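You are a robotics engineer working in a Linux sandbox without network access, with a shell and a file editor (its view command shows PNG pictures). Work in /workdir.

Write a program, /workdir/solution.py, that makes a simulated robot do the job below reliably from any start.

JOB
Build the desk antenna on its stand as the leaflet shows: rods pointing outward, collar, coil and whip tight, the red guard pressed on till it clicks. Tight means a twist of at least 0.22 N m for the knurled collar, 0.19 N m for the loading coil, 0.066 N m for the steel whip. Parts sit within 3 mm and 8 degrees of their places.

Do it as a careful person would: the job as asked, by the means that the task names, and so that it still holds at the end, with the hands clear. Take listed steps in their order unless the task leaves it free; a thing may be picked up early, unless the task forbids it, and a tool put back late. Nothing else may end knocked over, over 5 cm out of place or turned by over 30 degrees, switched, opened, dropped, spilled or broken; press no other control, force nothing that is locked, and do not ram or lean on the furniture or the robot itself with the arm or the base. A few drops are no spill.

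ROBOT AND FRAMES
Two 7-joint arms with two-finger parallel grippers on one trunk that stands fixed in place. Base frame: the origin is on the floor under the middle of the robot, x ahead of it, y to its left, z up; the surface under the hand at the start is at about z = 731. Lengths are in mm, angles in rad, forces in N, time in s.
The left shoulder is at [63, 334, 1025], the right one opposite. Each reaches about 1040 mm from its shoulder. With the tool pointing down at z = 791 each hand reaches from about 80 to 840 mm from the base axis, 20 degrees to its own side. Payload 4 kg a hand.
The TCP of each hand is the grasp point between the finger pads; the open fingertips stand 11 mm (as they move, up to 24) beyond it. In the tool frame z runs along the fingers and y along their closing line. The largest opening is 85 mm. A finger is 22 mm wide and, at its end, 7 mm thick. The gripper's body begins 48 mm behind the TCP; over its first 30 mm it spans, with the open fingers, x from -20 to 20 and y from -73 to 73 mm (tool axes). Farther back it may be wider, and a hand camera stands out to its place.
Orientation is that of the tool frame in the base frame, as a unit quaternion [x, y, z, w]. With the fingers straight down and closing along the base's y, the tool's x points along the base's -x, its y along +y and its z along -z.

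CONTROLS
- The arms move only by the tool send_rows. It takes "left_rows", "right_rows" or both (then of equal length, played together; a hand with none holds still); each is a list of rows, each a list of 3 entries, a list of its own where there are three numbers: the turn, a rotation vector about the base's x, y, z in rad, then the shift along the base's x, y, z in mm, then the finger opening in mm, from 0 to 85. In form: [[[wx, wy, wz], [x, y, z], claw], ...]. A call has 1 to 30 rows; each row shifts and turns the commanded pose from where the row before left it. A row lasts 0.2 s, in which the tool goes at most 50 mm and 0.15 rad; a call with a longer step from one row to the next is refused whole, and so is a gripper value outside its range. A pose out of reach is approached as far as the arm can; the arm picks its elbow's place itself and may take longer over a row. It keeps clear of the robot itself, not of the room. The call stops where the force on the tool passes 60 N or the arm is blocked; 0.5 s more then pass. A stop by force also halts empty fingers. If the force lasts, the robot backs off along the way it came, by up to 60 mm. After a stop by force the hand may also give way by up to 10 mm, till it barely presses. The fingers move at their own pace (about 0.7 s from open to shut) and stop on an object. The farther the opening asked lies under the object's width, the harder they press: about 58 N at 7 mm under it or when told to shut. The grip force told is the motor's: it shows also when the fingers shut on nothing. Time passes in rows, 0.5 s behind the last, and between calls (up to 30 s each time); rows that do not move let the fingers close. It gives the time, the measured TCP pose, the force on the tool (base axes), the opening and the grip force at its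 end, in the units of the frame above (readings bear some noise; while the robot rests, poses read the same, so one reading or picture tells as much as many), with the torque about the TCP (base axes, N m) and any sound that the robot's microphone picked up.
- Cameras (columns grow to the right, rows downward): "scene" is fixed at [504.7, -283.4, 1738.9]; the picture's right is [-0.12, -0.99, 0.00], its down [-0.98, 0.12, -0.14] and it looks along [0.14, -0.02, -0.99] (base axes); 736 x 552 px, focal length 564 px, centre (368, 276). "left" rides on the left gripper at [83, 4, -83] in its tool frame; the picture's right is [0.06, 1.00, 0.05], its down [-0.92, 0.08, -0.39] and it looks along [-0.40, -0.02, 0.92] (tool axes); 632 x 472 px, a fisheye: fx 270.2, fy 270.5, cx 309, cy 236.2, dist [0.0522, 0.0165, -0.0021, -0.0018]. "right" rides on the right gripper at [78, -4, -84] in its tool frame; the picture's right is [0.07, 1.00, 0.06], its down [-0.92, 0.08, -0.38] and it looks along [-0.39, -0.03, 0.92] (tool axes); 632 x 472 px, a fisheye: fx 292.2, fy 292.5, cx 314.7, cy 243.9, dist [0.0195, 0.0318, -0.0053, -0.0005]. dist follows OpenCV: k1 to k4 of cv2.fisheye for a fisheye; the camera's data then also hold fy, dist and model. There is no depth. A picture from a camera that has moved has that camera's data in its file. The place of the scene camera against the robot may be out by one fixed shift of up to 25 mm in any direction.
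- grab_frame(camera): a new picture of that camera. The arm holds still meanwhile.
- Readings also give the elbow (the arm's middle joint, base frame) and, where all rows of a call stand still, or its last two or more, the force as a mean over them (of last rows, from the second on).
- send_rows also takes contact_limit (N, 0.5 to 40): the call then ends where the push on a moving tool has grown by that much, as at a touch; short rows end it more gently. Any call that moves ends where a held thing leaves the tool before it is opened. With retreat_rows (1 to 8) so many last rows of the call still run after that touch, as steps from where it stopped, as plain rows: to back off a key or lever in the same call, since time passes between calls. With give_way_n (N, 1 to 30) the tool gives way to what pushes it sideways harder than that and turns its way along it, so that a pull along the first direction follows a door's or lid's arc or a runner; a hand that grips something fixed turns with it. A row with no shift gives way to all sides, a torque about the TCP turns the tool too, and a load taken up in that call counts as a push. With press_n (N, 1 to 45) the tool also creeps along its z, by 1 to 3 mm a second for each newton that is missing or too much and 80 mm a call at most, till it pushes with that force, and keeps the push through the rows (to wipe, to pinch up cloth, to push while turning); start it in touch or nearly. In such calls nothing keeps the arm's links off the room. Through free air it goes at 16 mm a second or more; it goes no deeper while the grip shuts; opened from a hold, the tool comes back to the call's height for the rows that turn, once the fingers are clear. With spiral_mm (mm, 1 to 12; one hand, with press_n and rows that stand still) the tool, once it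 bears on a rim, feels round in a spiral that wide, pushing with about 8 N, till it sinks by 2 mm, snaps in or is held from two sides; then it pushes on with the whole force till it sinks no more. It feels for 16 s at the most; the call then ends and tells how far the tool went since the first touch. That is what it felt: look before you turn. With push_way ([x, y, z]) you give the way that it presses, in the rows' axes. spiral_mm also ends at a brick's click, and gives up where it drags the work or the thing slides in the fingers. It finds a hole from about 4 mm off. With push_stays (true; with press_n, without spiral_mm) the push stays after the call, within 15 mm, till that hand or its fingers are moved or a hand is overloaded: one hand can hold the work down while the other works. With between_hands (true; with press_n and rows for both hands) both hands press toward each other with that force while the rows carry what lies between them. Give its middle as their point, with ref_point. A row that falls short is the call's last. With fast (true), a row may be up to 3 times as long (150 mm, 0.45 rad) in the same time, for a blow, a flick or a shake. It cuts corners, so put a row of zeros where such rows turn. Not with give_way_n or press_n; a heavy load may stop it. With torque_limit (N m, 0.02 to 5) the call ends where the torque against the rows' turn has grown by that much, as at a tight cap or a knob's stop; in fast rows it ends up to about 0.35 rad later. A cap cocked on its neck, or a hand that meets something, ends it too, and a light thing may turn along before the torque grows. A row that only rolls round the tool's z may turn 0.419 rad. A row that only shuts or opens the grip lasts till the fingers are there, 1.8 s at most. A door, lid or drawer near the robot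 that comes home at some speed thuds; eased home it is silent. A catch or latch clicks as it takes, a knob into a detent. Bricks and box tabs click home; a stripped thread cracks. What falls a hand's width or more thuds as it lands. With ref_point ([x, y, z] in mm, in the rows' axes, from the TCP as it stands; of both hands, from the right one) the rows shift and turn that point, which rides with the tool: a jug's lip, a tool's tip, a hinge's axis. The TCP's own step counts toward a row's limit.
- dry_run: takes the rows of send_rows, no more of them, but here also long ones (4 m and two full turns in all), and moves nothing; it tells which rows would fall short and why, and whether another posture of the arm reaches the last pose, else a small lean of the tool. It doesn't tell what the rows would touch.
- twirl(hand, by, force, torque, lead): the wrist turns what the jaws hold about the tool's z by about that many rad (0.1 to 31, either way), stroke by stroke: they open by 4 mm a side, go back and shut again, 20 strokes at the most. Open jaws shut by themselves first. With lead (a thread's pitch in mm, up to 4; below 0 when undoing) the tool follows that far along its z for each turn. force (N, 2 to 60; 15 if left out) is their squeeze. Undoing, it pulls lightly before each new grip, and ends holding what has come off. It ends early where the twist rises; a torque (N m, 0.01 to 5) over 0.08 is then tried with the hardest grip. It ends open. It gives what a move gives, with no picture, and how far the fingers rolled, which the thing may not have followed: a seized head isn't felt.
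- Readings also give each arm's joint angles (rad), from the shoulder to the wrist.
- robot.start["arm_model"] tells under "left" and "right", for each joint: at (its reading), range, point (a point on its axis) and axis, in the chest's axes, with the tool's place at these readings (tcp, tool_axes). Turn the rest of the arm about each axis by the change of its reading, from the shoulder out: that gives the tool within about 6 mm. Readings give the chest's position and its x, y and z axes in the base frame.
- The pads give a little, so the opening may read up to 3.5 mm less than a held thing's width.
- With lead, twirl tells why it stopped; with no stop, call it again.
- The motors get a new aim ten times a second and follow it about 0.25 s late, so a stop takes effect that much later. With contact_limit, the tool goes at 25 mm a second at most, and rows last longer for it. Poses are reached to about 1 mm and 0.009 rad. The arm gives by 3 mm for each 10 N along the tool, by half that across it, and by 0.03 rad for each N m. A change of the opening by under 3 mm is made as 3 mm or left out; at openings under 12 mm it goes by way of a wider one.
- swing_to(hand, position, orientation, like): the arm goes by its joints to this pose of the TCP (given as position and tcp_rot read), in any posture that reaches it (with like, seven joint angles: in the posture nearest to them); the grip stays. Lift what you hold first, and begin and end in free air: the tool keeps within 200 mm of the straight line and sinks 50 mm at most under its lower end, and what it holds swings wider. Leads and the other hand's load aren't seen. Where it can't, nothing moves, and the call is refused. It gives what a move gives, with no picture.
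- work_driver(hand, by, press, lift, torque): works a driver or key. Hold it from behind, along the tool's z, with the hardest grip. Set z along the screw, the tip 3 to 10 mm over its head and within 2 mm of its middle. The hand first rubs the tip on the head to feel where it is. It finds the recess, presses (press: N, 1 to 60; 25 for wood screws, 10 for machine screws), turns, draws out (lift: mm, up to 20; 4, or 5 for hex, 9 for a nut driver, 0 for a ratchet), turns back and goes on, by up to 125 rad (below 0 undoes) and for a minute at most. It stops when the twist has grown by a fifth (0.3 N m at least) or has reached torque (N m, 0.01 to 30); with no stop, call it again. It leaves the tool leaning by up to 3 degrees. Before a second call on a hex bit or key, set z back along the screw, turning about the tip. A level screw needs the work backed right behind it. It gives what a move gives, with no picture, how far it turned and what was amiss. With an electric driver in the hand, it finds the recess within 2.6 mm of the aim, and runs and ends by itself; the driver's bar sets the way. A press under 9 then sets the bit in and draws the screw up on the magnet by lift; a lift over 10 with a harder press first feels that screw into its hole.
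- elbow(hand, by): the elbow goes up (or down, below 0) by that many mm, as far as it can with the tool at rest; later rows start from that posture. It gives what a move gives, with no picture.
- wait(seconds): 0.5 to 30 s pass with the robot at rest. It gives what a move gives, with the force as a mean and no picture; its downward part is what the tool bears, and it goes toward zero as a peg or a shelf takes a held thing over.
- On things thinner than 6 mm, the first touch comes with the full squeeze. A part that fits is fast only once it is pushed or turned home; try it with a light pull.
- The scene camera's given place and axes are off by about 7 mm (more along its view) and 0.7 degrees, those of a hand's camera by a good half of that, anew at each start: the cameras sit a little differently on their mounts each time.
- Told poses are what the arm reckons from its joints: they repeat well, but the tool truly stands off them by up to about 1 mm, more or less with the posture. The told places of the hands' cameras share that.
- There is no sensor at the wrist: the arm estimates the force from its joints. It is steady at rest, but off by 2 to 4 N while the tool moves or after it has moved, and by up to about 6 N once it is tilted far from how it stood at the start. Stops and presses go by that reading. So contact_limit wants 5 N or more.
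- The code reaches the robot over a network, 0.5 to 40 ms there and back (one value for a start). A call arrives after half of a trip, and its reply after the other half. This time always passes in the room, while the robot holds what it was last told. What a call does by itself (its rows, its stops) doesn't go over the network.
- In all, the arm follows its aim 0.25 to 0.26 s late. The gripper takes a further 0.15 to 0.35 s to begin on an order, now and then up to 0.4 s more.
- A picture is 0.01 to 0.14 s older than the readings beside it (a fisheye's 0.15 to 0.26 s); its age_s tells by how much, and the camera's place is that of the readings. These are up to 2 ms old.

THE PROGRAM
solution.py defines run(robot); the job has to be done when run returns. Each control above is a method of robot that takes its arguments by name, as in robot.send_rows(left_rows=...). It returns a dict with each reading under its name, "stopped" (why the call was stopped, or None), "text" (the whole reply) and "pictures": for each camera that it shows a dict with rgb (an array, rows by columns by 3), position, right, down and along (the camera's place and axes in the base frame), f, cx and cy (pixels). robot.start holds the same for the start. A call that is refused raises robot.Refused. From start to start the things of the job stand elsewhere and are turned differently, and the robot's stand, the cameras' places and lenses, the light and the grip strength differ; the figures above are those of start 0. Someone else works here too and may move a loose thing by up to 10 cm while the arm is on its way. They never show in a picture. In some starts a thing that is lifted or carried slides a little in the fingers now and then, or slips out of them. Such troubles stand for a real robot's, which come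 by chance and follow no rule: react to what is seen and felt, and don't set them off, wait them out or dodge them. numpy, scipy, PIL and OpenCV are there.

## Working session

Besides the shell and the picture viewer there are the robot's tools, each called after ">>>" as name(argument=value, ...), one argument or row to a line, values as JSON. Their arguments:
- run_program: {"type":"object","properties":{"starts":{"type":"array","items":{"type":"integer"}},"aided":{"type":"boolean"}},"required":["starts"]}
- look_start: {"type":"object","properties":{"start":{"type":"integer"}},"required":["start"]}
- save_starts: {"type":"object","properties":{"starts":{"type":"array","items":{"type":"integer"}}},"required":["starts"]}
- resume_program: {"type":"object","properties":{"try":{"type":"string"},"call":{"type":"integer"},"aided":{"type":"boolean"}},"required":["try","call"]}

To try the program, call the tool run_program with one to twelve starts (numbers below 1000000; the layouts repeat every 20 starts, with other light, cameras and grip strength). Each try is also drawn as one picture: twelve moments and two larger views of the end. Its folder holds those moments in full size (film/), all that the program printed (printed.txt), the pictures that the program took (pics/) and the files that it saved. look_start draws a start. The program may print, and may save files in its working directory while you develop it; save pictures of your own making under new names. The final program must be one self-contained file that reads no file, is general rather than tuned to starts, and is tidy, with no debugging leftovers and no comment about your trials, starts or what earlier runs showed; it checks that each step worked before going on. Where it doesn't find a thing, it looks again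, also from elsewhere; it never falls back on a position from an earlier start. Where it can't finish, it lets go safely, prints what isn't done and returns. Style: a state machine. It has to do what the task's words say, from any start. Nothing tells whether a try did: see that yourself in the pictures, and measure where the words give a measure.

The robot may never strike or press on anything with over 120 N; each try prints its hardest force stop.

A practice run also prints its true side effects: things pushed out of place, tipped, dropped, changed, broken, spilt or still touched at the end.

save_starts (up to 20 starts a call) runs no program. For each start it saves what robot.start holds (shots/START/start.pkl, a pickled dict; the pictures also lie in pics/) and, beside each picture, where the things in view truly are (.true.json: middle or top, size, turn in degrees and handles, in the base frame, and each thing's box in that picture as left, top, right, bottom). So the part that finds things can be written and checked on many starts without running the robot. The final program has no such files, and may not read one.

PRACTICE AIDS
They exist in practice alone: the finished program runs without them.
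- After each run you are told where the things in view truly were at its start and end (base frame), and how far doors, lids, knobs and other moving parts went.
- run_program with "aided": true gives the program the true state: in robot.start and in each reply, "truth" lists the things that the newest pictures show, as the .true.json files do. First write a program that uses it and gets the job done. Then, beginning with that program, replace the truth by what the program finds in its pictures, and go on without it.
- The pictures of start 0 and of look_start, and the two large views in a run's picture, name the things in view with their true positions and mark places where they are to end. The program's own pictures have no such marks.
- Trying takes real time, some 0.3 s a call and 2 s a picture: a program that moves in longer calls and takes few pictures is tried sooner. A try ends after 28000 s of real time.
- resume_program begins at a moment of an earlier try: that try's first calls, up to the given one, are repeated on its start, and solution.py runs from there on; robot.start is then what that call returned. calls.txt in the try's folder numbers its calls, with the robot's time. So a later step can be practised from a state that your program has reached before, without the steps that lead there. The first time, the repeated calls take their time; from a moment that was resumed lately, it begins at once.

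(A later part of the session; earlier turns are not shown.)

```bash
cd /workdir && cat src/a_head.py src/c_kit.py src/f_arm.py
```

```text
"""Builds the desk antenna on its stand with the right arm.

Lengths are in mm, angles in rad unless a name says otherwise. The parts are found by fitting
solid models to pictures of the hand camera, whose mounting is first calibrated on the stand.
"""
import contextlib
import copy
import itertools
import math
from dataclasses import dataclass, field, replace
from enum import Enum
from functools import cached_property

import cv2
import numpy as np
from scipy import ndimage
from scipy.spatial import cKDTree
from scipy.spatial.transform import Rotation

DEG = math.pi / 180
EX, EY, EZ = np.eye(3)


# ---------------------------------------------------------------- geometry

def turn(vector):
    """Rotation matrix of a rotation vector."""
    return cv2.Rodrigues(np.asarray(vector, float))[0]


def turn_vector(matrix):
    return Rotation.from_matrix(matrix).as_rotvec()


def unit(v):
    return v / (np.linalg.norm(v, axis=-1, keepdims=True) + 1e-12)


def length(v):
    return float(np.linalg.norm(v))


def wrap(angle, period=2 * math.pi):
    return (angle + period / 2) % period - period / 2


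def level(angle):
    """Horizontal unit vector."""
    return np.array([math.cos(angle), math.sin(angle), 0.0])


def bearing(v):
    return math.atan2(v[1], v[0])


def angle_between(a, b):
    return math.atan2(length(np.cross(a, b)), float(a @ b))


def turn_onto(a, b):
    """The smallest rotation that takes direction a to direction b."""
    return turn(unit(np.cross(a, b)) * angle_between(a, b))


@dataclass(frozen=True, eq=False)
class Pose:
    p: np.ndarray
    R: np.ndarray = field(default_factory=lambda: np.eye(3))

    def __call__(self, points):
        return np.asarray(points) @ self.R.T + self.p

    def __mul__(self, other):
        return Pose(self(other.p), self.R @ other.R)

    def inverse(self):
        return Pose(-self.p @ self.R, self.R.T)

    def shifted(self, by):
        return Pose(self.p + by, self.R)

    def turned(self, matrix, about):
        return Pose(about + matrix @ (self.p - about), matrix @ self.R)



# ---------------------------------------------------------------- the kit

ALONG_ROD = Pose(21.0 * EZ, turn(90 * DEG * EY))
SOCKETS = [21.5 * level(i * 90 * DEG) for i in range(4)]


def centred_box(x, y, z0, z1, colour=None, at=np.zeros(3), sharp=True):
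    return Box(at + [-x / 2, -y / 2, z0], at + [x / 2, y / 2, z1], colour, sharp)


@dataclass(frozen=True, eq=False)
class Kind:
    name: str
    folds: int              # how many turns about its axis look the same; 0 for a round thing
    colour: str             # the blob that it makes in a picture: its colour,
    height: float           # the height of its middle
    size: float             # and its radius
    shape: Shape


STAND = Kind('stand', 4, 'black', 20, 60, Shape(
    [Cone(0, 19, 60, colour='black'), Cone(19, 22, 60, 57, 'black', rims=(1,)), Cone(22, 76, 11, rims=(1,)),
     centred_box(14.5, 14.5, 76, 92), Cone(92, 131, 4.8, rims=()), Cone(131, 161.5, 2.8, rims=(1,))], step=3.0))
SLEEVE = Kind('sleeve', 0, 'copper', 28, 20, Shape(
    [Cone(0, 52, 15.5, colour='copper')], [Cone(0, 50.5, 11.7), Cone(50.5, 52, 11.7, 13.4, rims=(1,))]))
HUB = Kind('hub', 4, 'blue', 11, 27, Shape(
    [centred_box(64, 20.8, 0, 18, 'blue'), centred_box(20.8, 64, 0, 18, 'blue'),
     centred_box(28, 28, 0, 18, 'blue', sharp=False)],
    [centred_box(15.2, 15.2, 0, 18), *(centred_box(15, 15, 4, 17.2, at=at) for at in SOCKETS),
     *(centred_box(18, 18, 17.2, 18, at=at, sharp=False) for at in SOCKETS)]))
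ROD = Kind('rod', 1, 'yellow', 15, 11, Shape(
    [centred_box(14, 14, 0, 26, 'yellow'), Cone(7, 16, 3.3, colour='yellow', rims=(1,), frame=ALONG_ROD),
     Cone(16, 88.5, 1.6, rims=(), frame=ALONG_ROD), Cone(88.5, 98.3, 2.5, colour='black', frame=ALONG_ROD)]))
DISC = Kind('disc', 0, 'pale', 8, 27, Shape(
    [Cone(0, 7.8, 27, colour='pale'), Cone(7.8, 14, 12.8, colour='pale')], [Cone(0, 14, 5.3)]))
COLLAR = Kind('collar', 0, 'yellow', 9, 15, Shape([Cone(0, 14, 14.7, colour='yellow')], [Cone(0, 14, 5.3)]))
INSULATOR = Kind('insulator', 0, 'pale', 15, 12, Shape(
    [Cone(0, 18, 12, colour='pale')], [Cone(0, 16.7, 3.5), Cone(16.7, 18, 3.5, 5, rims=())]))
COIL = Kind('coil', 0, 'wound', 22, 15, Shape(
    [Cone(0, 8, 13, colour='black', rims=(0,)), Cone(8, 36, 13, colour='wound', rims=()),
     Cone(36, 41, 13, colour='black', rims=(1,)), Cone(41, 44, 13, 8.5, 'black', rims=(1,)),
     Cone(44, 51, 2.5, rims=(1,))], [Cone(0, 10, 3.5, rims=(0,))], step=1.4))
WHIP = Kind('whip', 0, 'steel', 17, 11, Shape(
    [Cone(0, 30, 8), Cone(30, 36, 8, 2.3, rims=()), Cone(36, 92, 2.3, rims=(1,))]))
HOLDER = Kind('whip holder', 0, 'grey', 6, 24, Shape(
    [Cone(0, 6, 24, colour='grey'), Cone(6, 19, 11, colour='grey')]))
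WHIP_IN_HOLDER = Pose(6.0 * EZ)
FULL_HOLDER = Kind('whip in its holder', 0, 'grey', 6, 24, Shape(
    [*HOLDER.shape.solids, *(Cone(*s.z, *s.r, rims=s.rims, frame=WHIP_IN_HOLDER) for s in WHIP.shape.solids)]))
GUARD = Kind('guard', 0, 'red', 9, 9, Shape(
    [Cone(0, 15.3, 7, colour='red', rims=(0,)), Cone(15.3, 18, 7, 4.2, 'red', rims=(1,))],
    [Cone(0, 10, 2.8, rims=(0,))], step=1.0))


@dataclass(eq=False)
class Thing:
    kind: Kind
    pose: Pose


# ---------------------------------------------------------------- the arm

SHOULDER = np.array([61.0, -335.0, 1025.0])
UPPER_ARM, FOREARM, WRIST_TO_TCP = 420.8, 314.4, 309.5
FINGERS_DOWN = np.diag([1.0, -1.0, -1.0])
EASY_SPIN = 25 * DEG                    # the hand's spin against the arm's bearing with the wrist mid-range
OPEN, SHUT = 85.0, 0.0


class Trouble(Exception):
    """A step went wrong and may be tried again."""


class NoWay(Trouble):
    """The arm cannot get to a pose, and has not moved."""


class CannotFinish(Exception):
    """There is no way to go on."""


def stacked(poses):
    return np.array([pose.p for pose in poses]), np.array([pose.R for pose in poses])


def dot(a, b):
    return (a * b).sum(-1)


def elbows(wrists, swivel):
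    """Where the elbow is when it is swung outward by an angle."""
    way = unit(wrists - SHOULDER)
    span = np.clip(np.linalg.norm(wrists - SHOULDER, axis=1, keepdims=True), 245, 734)
    along = (UPPER_ARM ** 2 - FOREARM ** 2 + span ** 2) / (2 * span)
    right = unit(np.cross(way, EZ))
    out = math.cos(swivel) * np.cross(right, way) + math.sin(swivel) * right
    return SHOULDER + along * way + np.sqrt(UPPER_ARM ** 2 - along ** 2) * out


def excess(value, easy, limit):
    """A cost that grows from 0 at an easy value to 10 at the limit, and is endless beyond."""
    part = np.maximum((value - easy) / (limit - easy), 0)
    return np.where(part > 1, np.inf, 10 * part ** 2)


def strain(tools, least_bend=0.25):
    """How awkward each tool pose is for the arm."""
    p, R = stacked(tools)
    fingers, closing = R[:, :, 2], R[:, :, 1]
    wrists = p - WRIST_TO_TCP * fingers
    span = np.linalg.norm(wrists - SHOULDER, axis=1)
    costs = []
    for swivel in (0, 20 * DEG, 40 * DEG, 60 * DEG):
        elbow = elbows(wrists, swivel)
        forearm = unit(wrists - elbow)
        hinge = unit(np.cross(forearm, fingers))
        roll, bend, spin = np.arccos(np.clip([dot(unit(np.cross(elbow - SHOULDER, forearm)), hinge),
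                                              dot(forearm, fingers), -dot(hinge, closing)], -1, 1))
        costs.append(excess(roll, 1.5, 2.5) + excess(bend, 1.7, 1.98) + excess(bend, 0.7, least_bend)
                     + excess(spin, 1.5, 2.75) + 4 * (swivel - 35 * DEG) ** 2)
    return np.min(costs, 0) + excess(span, 680, 729) + excess(span, 360, 280) + excess(wrists[:, 0], 260, 170)


def hand(spin, lean=np.zeros(3)):
    """The tool's axes: fingers down, spun about the vertical, then leant by a rotation vector."""
    return turn(lean) @ turn(spin * EZ) @ FINGERS_DOWN


def lean_of(tool):
    return unit(np.cross(-EZ, tool.R[:, 2])) * angle_between(-EZ, tool.R[:, 2])


def spin_of(tool, near=0.0):
    """The hand's spin, counted so that the wrist's last joint is within half a turn of an angle."""
    middle = bearing(tool.p - WRIST_TO_TCP * tool.R[:, 2] - SHOULDER) + EASY_SPIN + near
    return middle + wrap(bearing(turn(-lean_of(tool)) @ tool.R[:, 0]) - middle)


def within_reach(pose, span=712.0):
    """The pose, drawn in level toward the shoulder as far as the arm needs."""
    wrist = pose.p - WRIST_TO_TCP * pose.R[:, 2] - SHOULDER
    over = length(wrist[:2]) - math.sqrt(max(span ** 2 - wrist[2] ** 2, 1e4))
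    return pose.shifted(-max(over, 0) * level(bearing(wrist)))


def straight(a, b, step, angle=0.13):
    """The poses after a on the straight way to b."""
    swing = turn_vector(b.R @ a.R.T)
    count = max(1, math.ceil(length(b.p - a.p) / step), math.ceil(length(swing) / angle))
    return [Pose(a.p + t * (b.p - a.p), turn(t * swing) @ a.R) for t in np.arange(1, count + 1) / count]


class Arm:
    """One of the robot's arms. The left one is worked through its mirror image, as if it were the right one."""

    def __init__(self, robot, bench, side):
        self.robot, self.bench, self.side, self.reply = robot, bench, side, robot.start
        self.mirror = np.array([1.0, 1.0 if side == 'right' else -1.0, 1.0])
        self.asked = OPEN
        self.heard = ''

    def reading(self, name):
        return self.reply[f'{self.side}_{name}']

    @property
    def tool(self):
        axes = Rotation.from_quat(self.reading('tcp_rot')).as_matrix()
        return Pose(self.mirror * self.reading('position'), axes * np.outer(self.mirror, self.mirror))

    @property
    def spin(self):
        return spin_of(self.tool, self.reading('joint angles')[6])

    @property
    def width(self):
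        return self.reading('grip_width')

    @property
    def force(self):
        return self.mirror * self.reading('ft_force')

    def moment(self, axis):
        """The torque on the tool about a vertical axis, in N m."""
        return self.reading('wrist_torque')[2] + np.cross(self.tool.p - axis, self.force)[2] / 1000

    def look(self):
        picture = self.robot.grab_frame(camera=self.side)['pictures'][self.side]
        return View(picture, self.tool, self.width, self.bench)

    def wait(self, seconds=0.5):
        self.reply = self.robot.wait(seconds=seconds)

    def rows(self, path):
        return [[(turn_vector(b.R @ a.R.T) * self.mirror * self.mirror[1]).tolist(), ((b.p - a.p) * self.mirror).tolist(),
                 float(self.asked)] for a, b in zip([self.tool, *path], path)]

    def follow(self, path, rest=0, **options):
        """Takes the tool through some poses. Tells whether a limit among the options ended that."""
        rows = self.rows([*path, *[path[-1]] * rest])
        for first in range(0, len(rows), 30):
            self.reply = self.robot.send_rows(**{self.side + '_rows': rows[first:first + 30]}, **options)
            self.heard += str(self.reply.get('heard') or '')
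            stopped = self.reply['stopped']
            if stopped and 'left the tool' in stopped and self.width < 2:
                raise Trouble('the part slipped out of the fingers')
            if stopped and not options:
                raise Trouble('the arm was stopped: ' + stopped)
            if stopped:
                return True
        return False

    def can_follow(self, path):
        answer = self.robot.dry_run(**{self.side + '_rows': self.rows(path[::-(len(path) // 30 + 1)][::-1])})
        return self.side + ' hand would fall short' not in answer

    def rise(self, by):
        self.follow([within_reach(pose, 730) for pose in straight(self.tool, self.tool.shifted(by * EZ), 15)], rest=1)

    def shift(self, by, step=25.0, **options):
        return self.follow(straight(self.tool, self.tool.shifted(by), step), **options)

    def stay(self, rows, **options):
        return self.follow([self.tool] * rows, **options)

    def grip(self, opening):
        self.asked = min(max(opening, SHUT), OPEN)
        self.stay(1)

    def take(self, width):
        self.grip(SHUT)
        if not max(width - 3.5, 2) < self.width < width + 2:
            raise Trouble(f'the fingers shut to {self.width:.0f} mm instead of {width:.0f}')

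    def settle(self, goal, within=0.3):
        """Corrects the small errors that the sticking joints leave after a move."""
        for _ in range(7):
            tool = self.tool
            off, swing = goal.p - tool.p, turn_vector(goal.R @ tool.R.T)
            if length(off * [1, 1, 0.4]) < within and length(swing) < within / 35:
                return
            gain = 1.0 if length(off) > 2.5 or length(swing) > 0.03 else 0.65
            self.follow(straight(tool, Pose(tool.p + gain * off, turn(gain * swing) @ tool.R), 20))
        if length(goal.p - self.tool.p) > 3:
            raise Trouble('the arm does not reach its aim')
```

```bash
cd /workdir && cat src/g_room.py src/h_plan.py
```

```text
# ---------------------------------------------------------------- keeping clear

def spheres(boxes, margin):
    """Rows of x, y, z and radius that fill boxes, with their corners."""
    rows = []
    for box in boxes:
        radius = (box.high - box.low).min() / 2
        ticks = [np.linspace(low + radius, high - radius, math.ceil((high - low) / radius - 1.01))
                 for low, high in zip(box.low, box.high)]
        rows += [[*centre, radius + margin] for centre in itertools.product(*ticks)]
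        rows += [[*corner, margin] for corner in box.lattice((), 1)]
    return np.array(rows)


HAND_BODY = np.vstack([
    spheres([Box([-19, -70, -86], [19, 70, -48])], 1.0),
    spheres([Box([-55, -18, -125], [-30, 18, -85]), Box([62, -16, -140], [100, 16, -82]),
             Box([38, -47, -172], [78, 47, -138])], 5.0),
    [[0, 0, -115, 48], [0, 0, -150, 52], *([0, 0, -z, 60] for z in (190, 230, 270, 310))]])


class Obstacles:
    def __init__(self, points, table):
        self.tree, self.table = cKDTree(points), table

    def mirrored(self, more):
        """The obstacles, with some more points, as the left arm has them."""
        return Obstacles(np.vstack([self.tree.data, more]) * [1, -1, 1], self.table)

    def gaps(self, centres, radii):
        """The least gap, up to 30 mm, of each set of spheres."""
        gaps = np.full(centres.shape[:2], 30.0)
        for size in np.unique(np.ceil(radii / 20)):
            chosen = np.ceil(radii / 20) == size
            gaps[:, chosen] = self.tree.query(centres[:, chosen], distance_upper_bound=20 * size + 30)[0] - radii[chosen]
        return np.minimum(gaps.min(1), 30.0)

    def clearance(self, tools, openings, load=np.zeros((0, 4)), airborne=False):
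        """The gap that the arm, the hand and its load keep at each tool pose, with the fingers within some openings."""
        p, R = stacked(tools)
        openings = np.linspace(np.min(openings), np.max(openings), 1 + math.ceil((np.ptp(openings) - 2) / 30))
        balls = np.vstack([HAND_BODY, *(spheres(finger_boxes(opening), 0.5) for opening in openings), load])
        centres = p[:, None] + balls[:, :3] @ R.transpose(0, 2, 1)
        wrists = p - WRIST_TO_TCP * R[:, :, 2]
        forearm = np.stack([wrists + t * (elbows(wrists, swivel) - wrists)
                            for swivel in (15 * DEG, 55 * DEG) for t in (0.2, 0.4, 0.6)], 1)
        heights = (centres[..., 2] - balls[:, 3] - self.table)[:, :None if airborne else len(HAND_BODY)]
        return np.min([self.gaps(centres, balls[:, 3]), self.gaps(forearm, np.full(6, 60.0)), heights.min(1)], 0)


class Room:
    """What stands on the table: the known things, and a height map of everything else."""
    CELL = 4.0

    def __init__(self, bench):
        self.bench, self.things = bench, []
        self.grid = np.dstack(np.meshgrid(np.arange(100, 1200, self.CELL), np.arange(-1200, 450, self.CELL), indexing='ij'))
        self.bare = np.zeros(self.grid.shape[:2], bool)
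        self.clutter = np.zeros((0, 3))

    def surface(self, thing):
        return thing.pose(thing.kind.shape.hull * self.bench.scale)

    def at_height(self, cells, height):
        return np.column_stack([self.grid[cells], np.zeros(cells.sum()) + self.bench.table + height])

    def distance_to(self, points):
        """How far each cell is from the nearest of some points, seen from above."""
        free = np.ones(self.bare.shape, np.uint8)
        cells = np.round((points[:, :2] - self.grid[0, 0]) / self.CELL).astype(int)
        free[tuple(np.clip(cells, 0, np.array(free.shape) - 1).T)] = 0
        return self.CELL * cv2.distanceTransform(free, cv2.DIST_L2, 5)

    def carve(self, views):
        """Maps the unknown things: space is free where some picture shows bare table through it."""
        def hidden(cells, height):
            cells = cells.copy()
            for view in views:
                if cells.any():
                    cells[cells] = sample(view.bare, view.project(self.at_height(cells, height))) == 0
            return cells

        taken = hidden(np.ones_like(self.bare), 2)
        known = np.vstack([self.surface(thing)[thing.kind.shape.hull[:, 0] < thing.kind.size + 6] for thing in self.things])
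        taken = ndimage.binary_opening(taken & (self.distance_to(known) > 10), np.ones((3, 3)), border_value=1)
        self.bare = ~taken
        taken = ndimage.binary_erosion(taken, border_value=1)
        taken &= ~np.logical_and.accumulate(taken, 0)            # the floor before the table's edge
        limit = self.height_limit(taken, views)
        layers = []
        for height in np.arange(4, 330, 6.0):
            above = hidden(taken, height + 14) & (limit > height + 6)
            layers.append(self.at_height(taken & ~(above & ndimage.binary_erosion(taken, border_value=1)), height))
            taken = above
        self.clutter = np.vstack(layers)

    def height_limit(self, taken, views):
        """Things on the table are low, but for the white leaflets that lean back at its far side."""
        back = np.logical_and.accumulate(taken[::-1], 0)[::-1]
        depth = self.CELL * np.cumsum(back, 0)
        points = self.at_height(back, 10)
        light, seen = np.zeros((2, len(points)))
        for view in views:
            pixels = view.project(points)
            weight = sample(view.clear, pixels) * unit(view.camera.p - points)[:, 2] ** 8
            light, seen = light + weight * (sample(view.rgb, pixels).min(1) > 0.6 * TABLE_GREY), seen + weight
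        dark = np.zeros(back.shape, np.float32)
        dark[back] = light < 0.5 * seen
        dark = ndimage.maximum_filter(ndimage.uniform_filter(dark, 7) > 0.6, 9)
        slope = 12 + 1.55 * ndimage.maximum_filter(depth, (1, 11))
        return np.where(back, np.maximum(slope, 105 * dark), 105)

    def obstacles(self, *without, also=()):
        things = [thing for thing in (*self.things, *also) if thing not in without]
        things += [Thing(ROD, rod.pose * Pose(np.zeros(3), turn(play * 3 * DEG))) for play in (EY, -EY, EZ, -EZ)
                   for rod in things if rod.kind is ROD and rod.pose.p[2] > self.bench.table + 50]
        return Obstacles(np.vstack([self.clutter, np.zeros((1, 3)), *map(self.surface, things)]), self.bench.table)

    def free_spots(self, thing, stand, count=5):
        """Roomy places within easy reach to put a thing down, the handiest first."""
        others = np.vstack([self.surface(other) for other in self.things if other is not thing])
        room = np.minimum(self.distance_to(others), self.distance_to(self.at_height(~self.bare, 0)))
        room -= thing.kind.shape.radius
        reach, to_stand, to_thing = (np.linalg.norm(self.grid - p[:2], axis=2) for p in (SHOULDER, stand.pose.p, thing.pose.p))
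        cost = (excess(room, 70, 10) + excess(reach, 560, 690) + excess(reach, 420, 300) + excess(to_stand, 250, 170)
                + to_thing / 100 + to_stand / 200)
        spots = []
        while len(spots) < count and np.isfinite(cost.min()):
            spot = self.grid[np.unravel_index(cost.argmin(), cost.shape)]
            cost[np.linalg.norm(self.grid - spot, axis=2) < 70] = np.inf
            spots.append(np.array([*spot, 0]))
        return spots


def routes(start, spin, goal, step):
    """Ways from one tool pose to another, the lowest first: up, across, and down."""
    turns = np.array([[spin, *lean_of(start)], [spin_of(goal), *lean_of(goal)]])
    span = max(712.0, *(length(pose.p - WRIST_TO_TCP * pose.R[:, 2] - SHOULDER) + 0.01 for pose in (start, goal)))
    across = length((goal.p - start.p)[:2])
    climb = goal.p[2] - start.p[2]
    options = [(rise, 0, short) for rise in (0, 30, 70) for short in (130, 210) if rise < climb and short < across]
    options += [(max(climb, 0) + rise, max(-climb, 0) + rise, across) for rise in (0, 25, 55, 90, 130, 180, 240, 310)]
    for first, last, short in options:
        turning_point = goal.p + (start.p - goal.p) * short / (across + 1e-9)
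        corners = np.array([start.p, start.p + first * EZ, [*turning_point[:2], start.p[2] + first],
                            [*turning_point[:2], goal.p[2] + last], goal.p + last * EZ, goal.p])
        legs = np.linalg.norm(np.diff(corners, axis=0), axis=1)
        shares = np.cumsum([0, 0, legs[1], legs[2], legs[3] + 1, 0])
        states = np.hstack([corners, turns[0] + np.outer(shares / shares[-1], turns[1] - turns[0])])
        path = [start]
        for a, b in zip(states, states[1:]):
            count = math.ceil(max(length((b - a)[:3]) / step, length((b - a)[3:]) / 0.11) - 1e-3)
            for state in np.linspace(a, b, count + 1)[1:]:
                path += straight(path[-1], within_reach(Pose(state[:3], hand(state[3], state[4:])), span), 49)
        yield path[1:] or [goal]



def free_way(arm, goal, opening, obstacles, load=np.zeros((0, 4))):
    """The lowest way to a pose that is free and within the arm's reach; it is slow where it is narrow."""
    start, openings = arm.tool, (arm.width, arm.width if len(load) else opening)
    ends = obstacles.clearance([start, goal], openings, load, True) - 0.5

    def needed(pose, margin):
        apart = [length((pose.p - end.p)[:2]) + 40 * length(pose.R - end.R) for end in (start, goal)]
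        return min(12 + margin, *(np.minimum(ends, margin) + 0.15 * np.array(apart)))

    def spare(poses, margin):
        gaps = obstacles.clearance(poses, openings, load, True)
        return gaps, min(gap - needed(pose, margin) for gap, pose in zip(gaps, poses))

    for margin, path in itertools.product((5, 0.8), routes(start, arm.spin, goal, 32 if len(load) else 48)):
        gaps, left = spare([start, *path], margin)
        legs = list(zip([start, *path], path, np.minimum(gaps[1:], gaps[:-1]) < 29))
        narrows = [start, *(pose for a, b, narrow in legs if narrow for pose in straight(a, b, 7, 0.05))]
        if left >= 0 and spare(narrows, margin)[1] >= 0 and arm.can_follow(path):
            return [pose for a, b, narrow in legs for pose in straight(a, b, 17 if narrow else 49)]
    raise NoWay('no free way for the arm')


class Helper:
    """The left arm. It waits aside, and presses on the stand's foot so that the stand does not turn along."""
    ASIDE = Pose(np.array([470.0, -440.0, 1080.0]), hand(-10 * DEG, -15 * DEG * EY))
    PUSH = 30

    def __init__(self, arm, room):
        self.arm, self.room = arm, room
        self.way_back = []

    def park(self):
        self.arm.asked = SHUT
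        self.arm.follow(free_way(self.arm, self.ASIDE, SHUT, self.room.obstacles()))

    def approaches(self, stand, obstacles):
        """Ways for the fingertips in under the rods and onto the foot, the best first."""
        scale, options = self.room.bench.scale, []
        for way, lean, roll in itertools.product(range(-60, 151, 6), (50, 60, 70), (0, -30, 30, -60, 60)):
            inward = level(way * DEG)
            R = hand((way + roll) * DEG, lean * DEG * np.cross(inward, EZ))
            corner = R @ [-11, -np.sign(round(R[2, 1], 3)) * 7.5, fingertip(SHUT)]
            over = Pose(stand.pose.p * self.arm.mirror + scale * (22 * EZ - 43 * inward) + 8 * EZ - corner, R)
            options.append([over.shifted(-back * R[:, 2]) for back in range(120, -1, -20)])
        costs = np.maximum(*(strain([poses[i] for poses in options], -0.5) for i in (0, -1)))
        for i in np.flatnonzero(np.isfinite(costs)):
            costs[i] += 2 * excess(obstacles.clearance(options[i], SHUT).min(), 16, 3)
        return [options[i] for i in np.argsort(costs)[:40:4] if np.isfinite(costs[i])]

    def hold(self, stand):
        """Tells whether it got to press on the stand."""
        arm = self.arm
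        other_hand = [stand.pose.p + radius * Cone.ring(radius, 10) + (height + 120 * self.room.bench.scale) * EZ
                      for radius, height in ((35, 0), (55, 35), (80, 65), (110, 100), (110, 130), (110, 170))]
        post = [thing for thing in self.room.things if thing.kind in (STAND, SLEEVE)]
        obstacles = self.room.obstacles(*post).mirrored(np.vstack(other_hand))
        for approach in self.approaches(stand, obstacles):
            with contextlib.suppress(NoWay):
                path = free_way(arm, approach[0], SHUT, obstacles) + approach
                if arm.can_follow(path):
                    self.way_back = [self.ASIDE, *path][::-1]
                    arm.follow(path[:-1])
                    arm.settle(path[-1], 1.5)
                    for _ in range(4):
                        arm.stay(6, press_n=self.PUSH, push_way=[0, 0, -1], push_stays=True)
                        if arm.force[2] > 0.7 * self.PUSH:
                            break
                    return True
        return False

    def leave(self):
        arm, path, self.way_back = self.arm, self.way_back, []
        if path:
            path = path[np.argmin([length(pose.p - arm.tool.p) for pose in path]):]
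            arm.shift(8 * EZ)
            arm.follow(straight(arm.tool, path[0], 20) + path)

# ---------------------------------------------------------------- choosing a hold

@dataclass(frozen=True, eq=False)
class Grip:
    """A place on a part that the pads can take, at the nominal size."""
    centre: tuple
    width: float
    floor: float = 0.0      # the pads stay above this height on the part while it is mounted
    leans: tuple = ()       # least and most angle in degrees of the fingers to its axis for mounting
    axes: tuple = ()        # the lines on which the fingers can close; any, if the part is round


GRIPS = {
    SLEEVE: [Grip((0, 0, 41), 31, 20, (30, 45))],
    HUB: [Grip((0, 0, 11), 64, 1.5, (25, 45), (EX, EY))],
    ROD: [Grip((4.5, 0, 22), 14, 15.7, (0, 35), (EY,)), Grip((0, 0, 15), 14, axes=(EY,)), Grip((0, 0, 13), 26, axes=(EZ,))],
    DISC: [Grip((0, 0, 6), 54, 1, (0, 30))],
    COLLAR: [Grip((0, 0, 9), 29.5, 2, (0, 0))],
    INSULATOR: [Grip((0, 0, 12), 24, 2.5, (0, 35))],
    COIL: [Grip((0, 0, 24), 25.7, 6, (0, 20))],
    WHIP: [Grip((0, 0, 25), 16, 8, (0, 35))],
    GUARD: [Grip((0, 0, 9), 14, -20, (0, 90))],
}
HOVER = 45.0                # how high the hand waits over a part, and how high it lifts it
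STEEPEST = 58 * DEG         # the most that the hand leans at the table


@dataclass(frozen=True, eq=False)
class Plan:
    cost: float
    hold: Pose              # the tool in the part's frame
    width: float
    opening: float
    targets: list           # poses of the part that will do
    tipped: Pose            # where the closing pads bring the part, in its own frame


def hold_axes(thing, grip):
    """The tool's axes, in a thing's frame, with which it can come at a grip from above."""
    up = thing.pose.R[2]
    if grip.axes:
        lines = [side * axis for axis in grip.axes for side in (-1, 1)]
    elif abs(up[2]) > 0.97:
        lines = [level(angle * DEG) for angle in range(0, 360, 15)]
    else:
        lines = [level(bearing(up) + (side + off) * DEG) for side in (-90, 90) for off in (0, -15, 15)]
    for closing in lines:
        first = -EZ if abs(closing[2]) < 0.9 else -EX
        for pitch in np.arange(0, 360, 5) * DEG:
            fingers = first * math.cos(pitch) + np.cross(closing, first) * math.sin(pitch)
            if -fingers @ up > math.cos(STEEPEST):
                yield np.column_stack([np.cross(closing, fingers), closing, fingers])


def deepest_hold(centre, width, R, floors):
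    """The hold that covers a grip's centre best with the pads above some planes, and by how much it does."""
    aside = np.arange(-7.0, 8.0)
    depth = np.full(len(aside), 11.0)
    for normal, height in floors:
        x, y, z = normal @ R
        room = centre @ normal + aside * x - 11 * abs(x) - (width / 2 + 12) * abs(y) - height
        depth = np.minimum(depth, room / max(-z, 1e-3))
    cover = np.minimum(depth, 11 - abs(aside))
    best = (cover - 0.2 * abs(aside)).argmax()
    return Pose(centre + R @ [aside[best], 0, depth[best] - fingertip(width)], R), cover[best]


def centred(hold, planned):
    """A hold as it is once the closing pads have pushed the part to their middle and squared it."""
    centre = planned(fingertip(20) * EZ)
    hold = hold.turned(turn_onto(hold.R[:, 1], planned.R[:, 1]), centre)
    return hold.shifted(planned.R[:, 1] * ((centre - hold.p) @ planned.R[:, 1]))


def column_costs(tools, rise, opening, obstacles):
    """The cost of coming straight down onto each tool pose from a height."""
    costs = np.maximum(strain(tools), strain([tool.shifted(rise * EZ) for tool in tools]))
    usable = np.flatnonzero(np.isfinite(costs))
    if len(usable):
        heights = np.linspace(0, rise, 2 + int(rise / 22))
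        gaps = obstacles.clearance([tools[i].shifted(h * EZ) for i in usable for h in heights], opening)
        costs[usable] += excess(gaps.reshape(len(usable), -1).min(1), 9, 0.8)
    return costs


def placings(hold, targets, rise, opening, obstacles):
    """The targets that can be reached with a hold, with their costs, the best first."""
    tools = [target * hold for target in targets]
    later = np.arange(len(tools)) // 24 * 0.4
    easiest = np.argsort(strain(tools) + later)[:40]
    costs = column_costs([tools[i] for i in easiest], rise, opening, obstacles) + later[easiest]
    return [(costs[i], targets[easiest[i]]) for i in np.argsort(costs) if np.isfinite(costs[i])]


def best_plan(thing, targets, rise, mounting, obstacles, scale, shunned, tipped=Pose(np.zeros(3))):
    """The cheapest way to hold a thing both where it lies and at one of some targets; None if there is none."""
    thing, hull = Thing(thing.kind, thing.pose * tipped), thing.kind.shape.hull * scale
    itself = Obstacles(hull, -np.inf)
    up, up_then = thing.pose.R[2], targets[0].R[2]
    options = []
    for grip in GRIPS[thing.kind]:
        if mounting and not grip.leans:
            continue
        least, most = np.array(grip.leans) * DEG if mounting else (0, STEEPEST)
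        floors = [(up, (hull @ up).min() + 1.6), (up_then, grip.floor * scale if mounting else (hull @ up_then).min() + 2)]
        width, holds, costs = grip.width * scale, [], []
        for R in hold_axes(thing, grip):
            lean, lean_then = (math.acos(np.clip(-R[:, 2] @ u, -1, 1)) for u in (up, up_then))
            if least - 0.01 < lean_then < most + 0.01:
                hold, cover = deepest_hold(np.array(grip.centre) * scale, width, R, floors)
                if cover > 0.5 and itself.gaps(hold(HAND_BODY[None, :, :3]), HAND_BODY[:, 3])[0] > 1.5:
                    tried = sum(length(turn_vector(R @ other.R.T)) < 0.3 for other in shunned)
                    holds.append(hold)
                    costs.append(3 * lean ** 2 + 3 * lean_then ** 2 + 12 * abs(R[:, 1] @ up)
                                 + 0.6 * float(excess(cover, 5, 0.5)) + 8 * tried)
        for spare, penalty in ((16, 0), (8, 3)) if holds else ():
            opening = min(width + spare, OPEN)
            here = column_costs([thing.pose * hold for hold in holds], HOVER, opening, obstacles)
            options += [Plan(a + b + penalty, hold, width, opening, targets, tipped)
                        for a, b, hold in zip(costs, here, holds) if np.isfinite(b)]
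    best, known = None, {}
    for option in sorted(options, key=lambda plan: plan.cost):
        if best and option.cost >= best.cost:
            break
        hold = option.hold
        alike = thing.kind.folds == 0 and abs(up_then[2]) > 0.9
        key = tuple(np.round([*hold.R[2], hold.p[2]] if alike else [*hold.R.ravel(), *hold.p], 2))
        if key not in known:
            known[key] = min([np.inf, *(cost for cost, _ in placings(hold, targets, rise, option.width + 8, obstacles))])
        if option.cost + known[key] < (best.cost if best else np.inf):
            best = replace(option, cost=option.cost + known[key])
    return best
```

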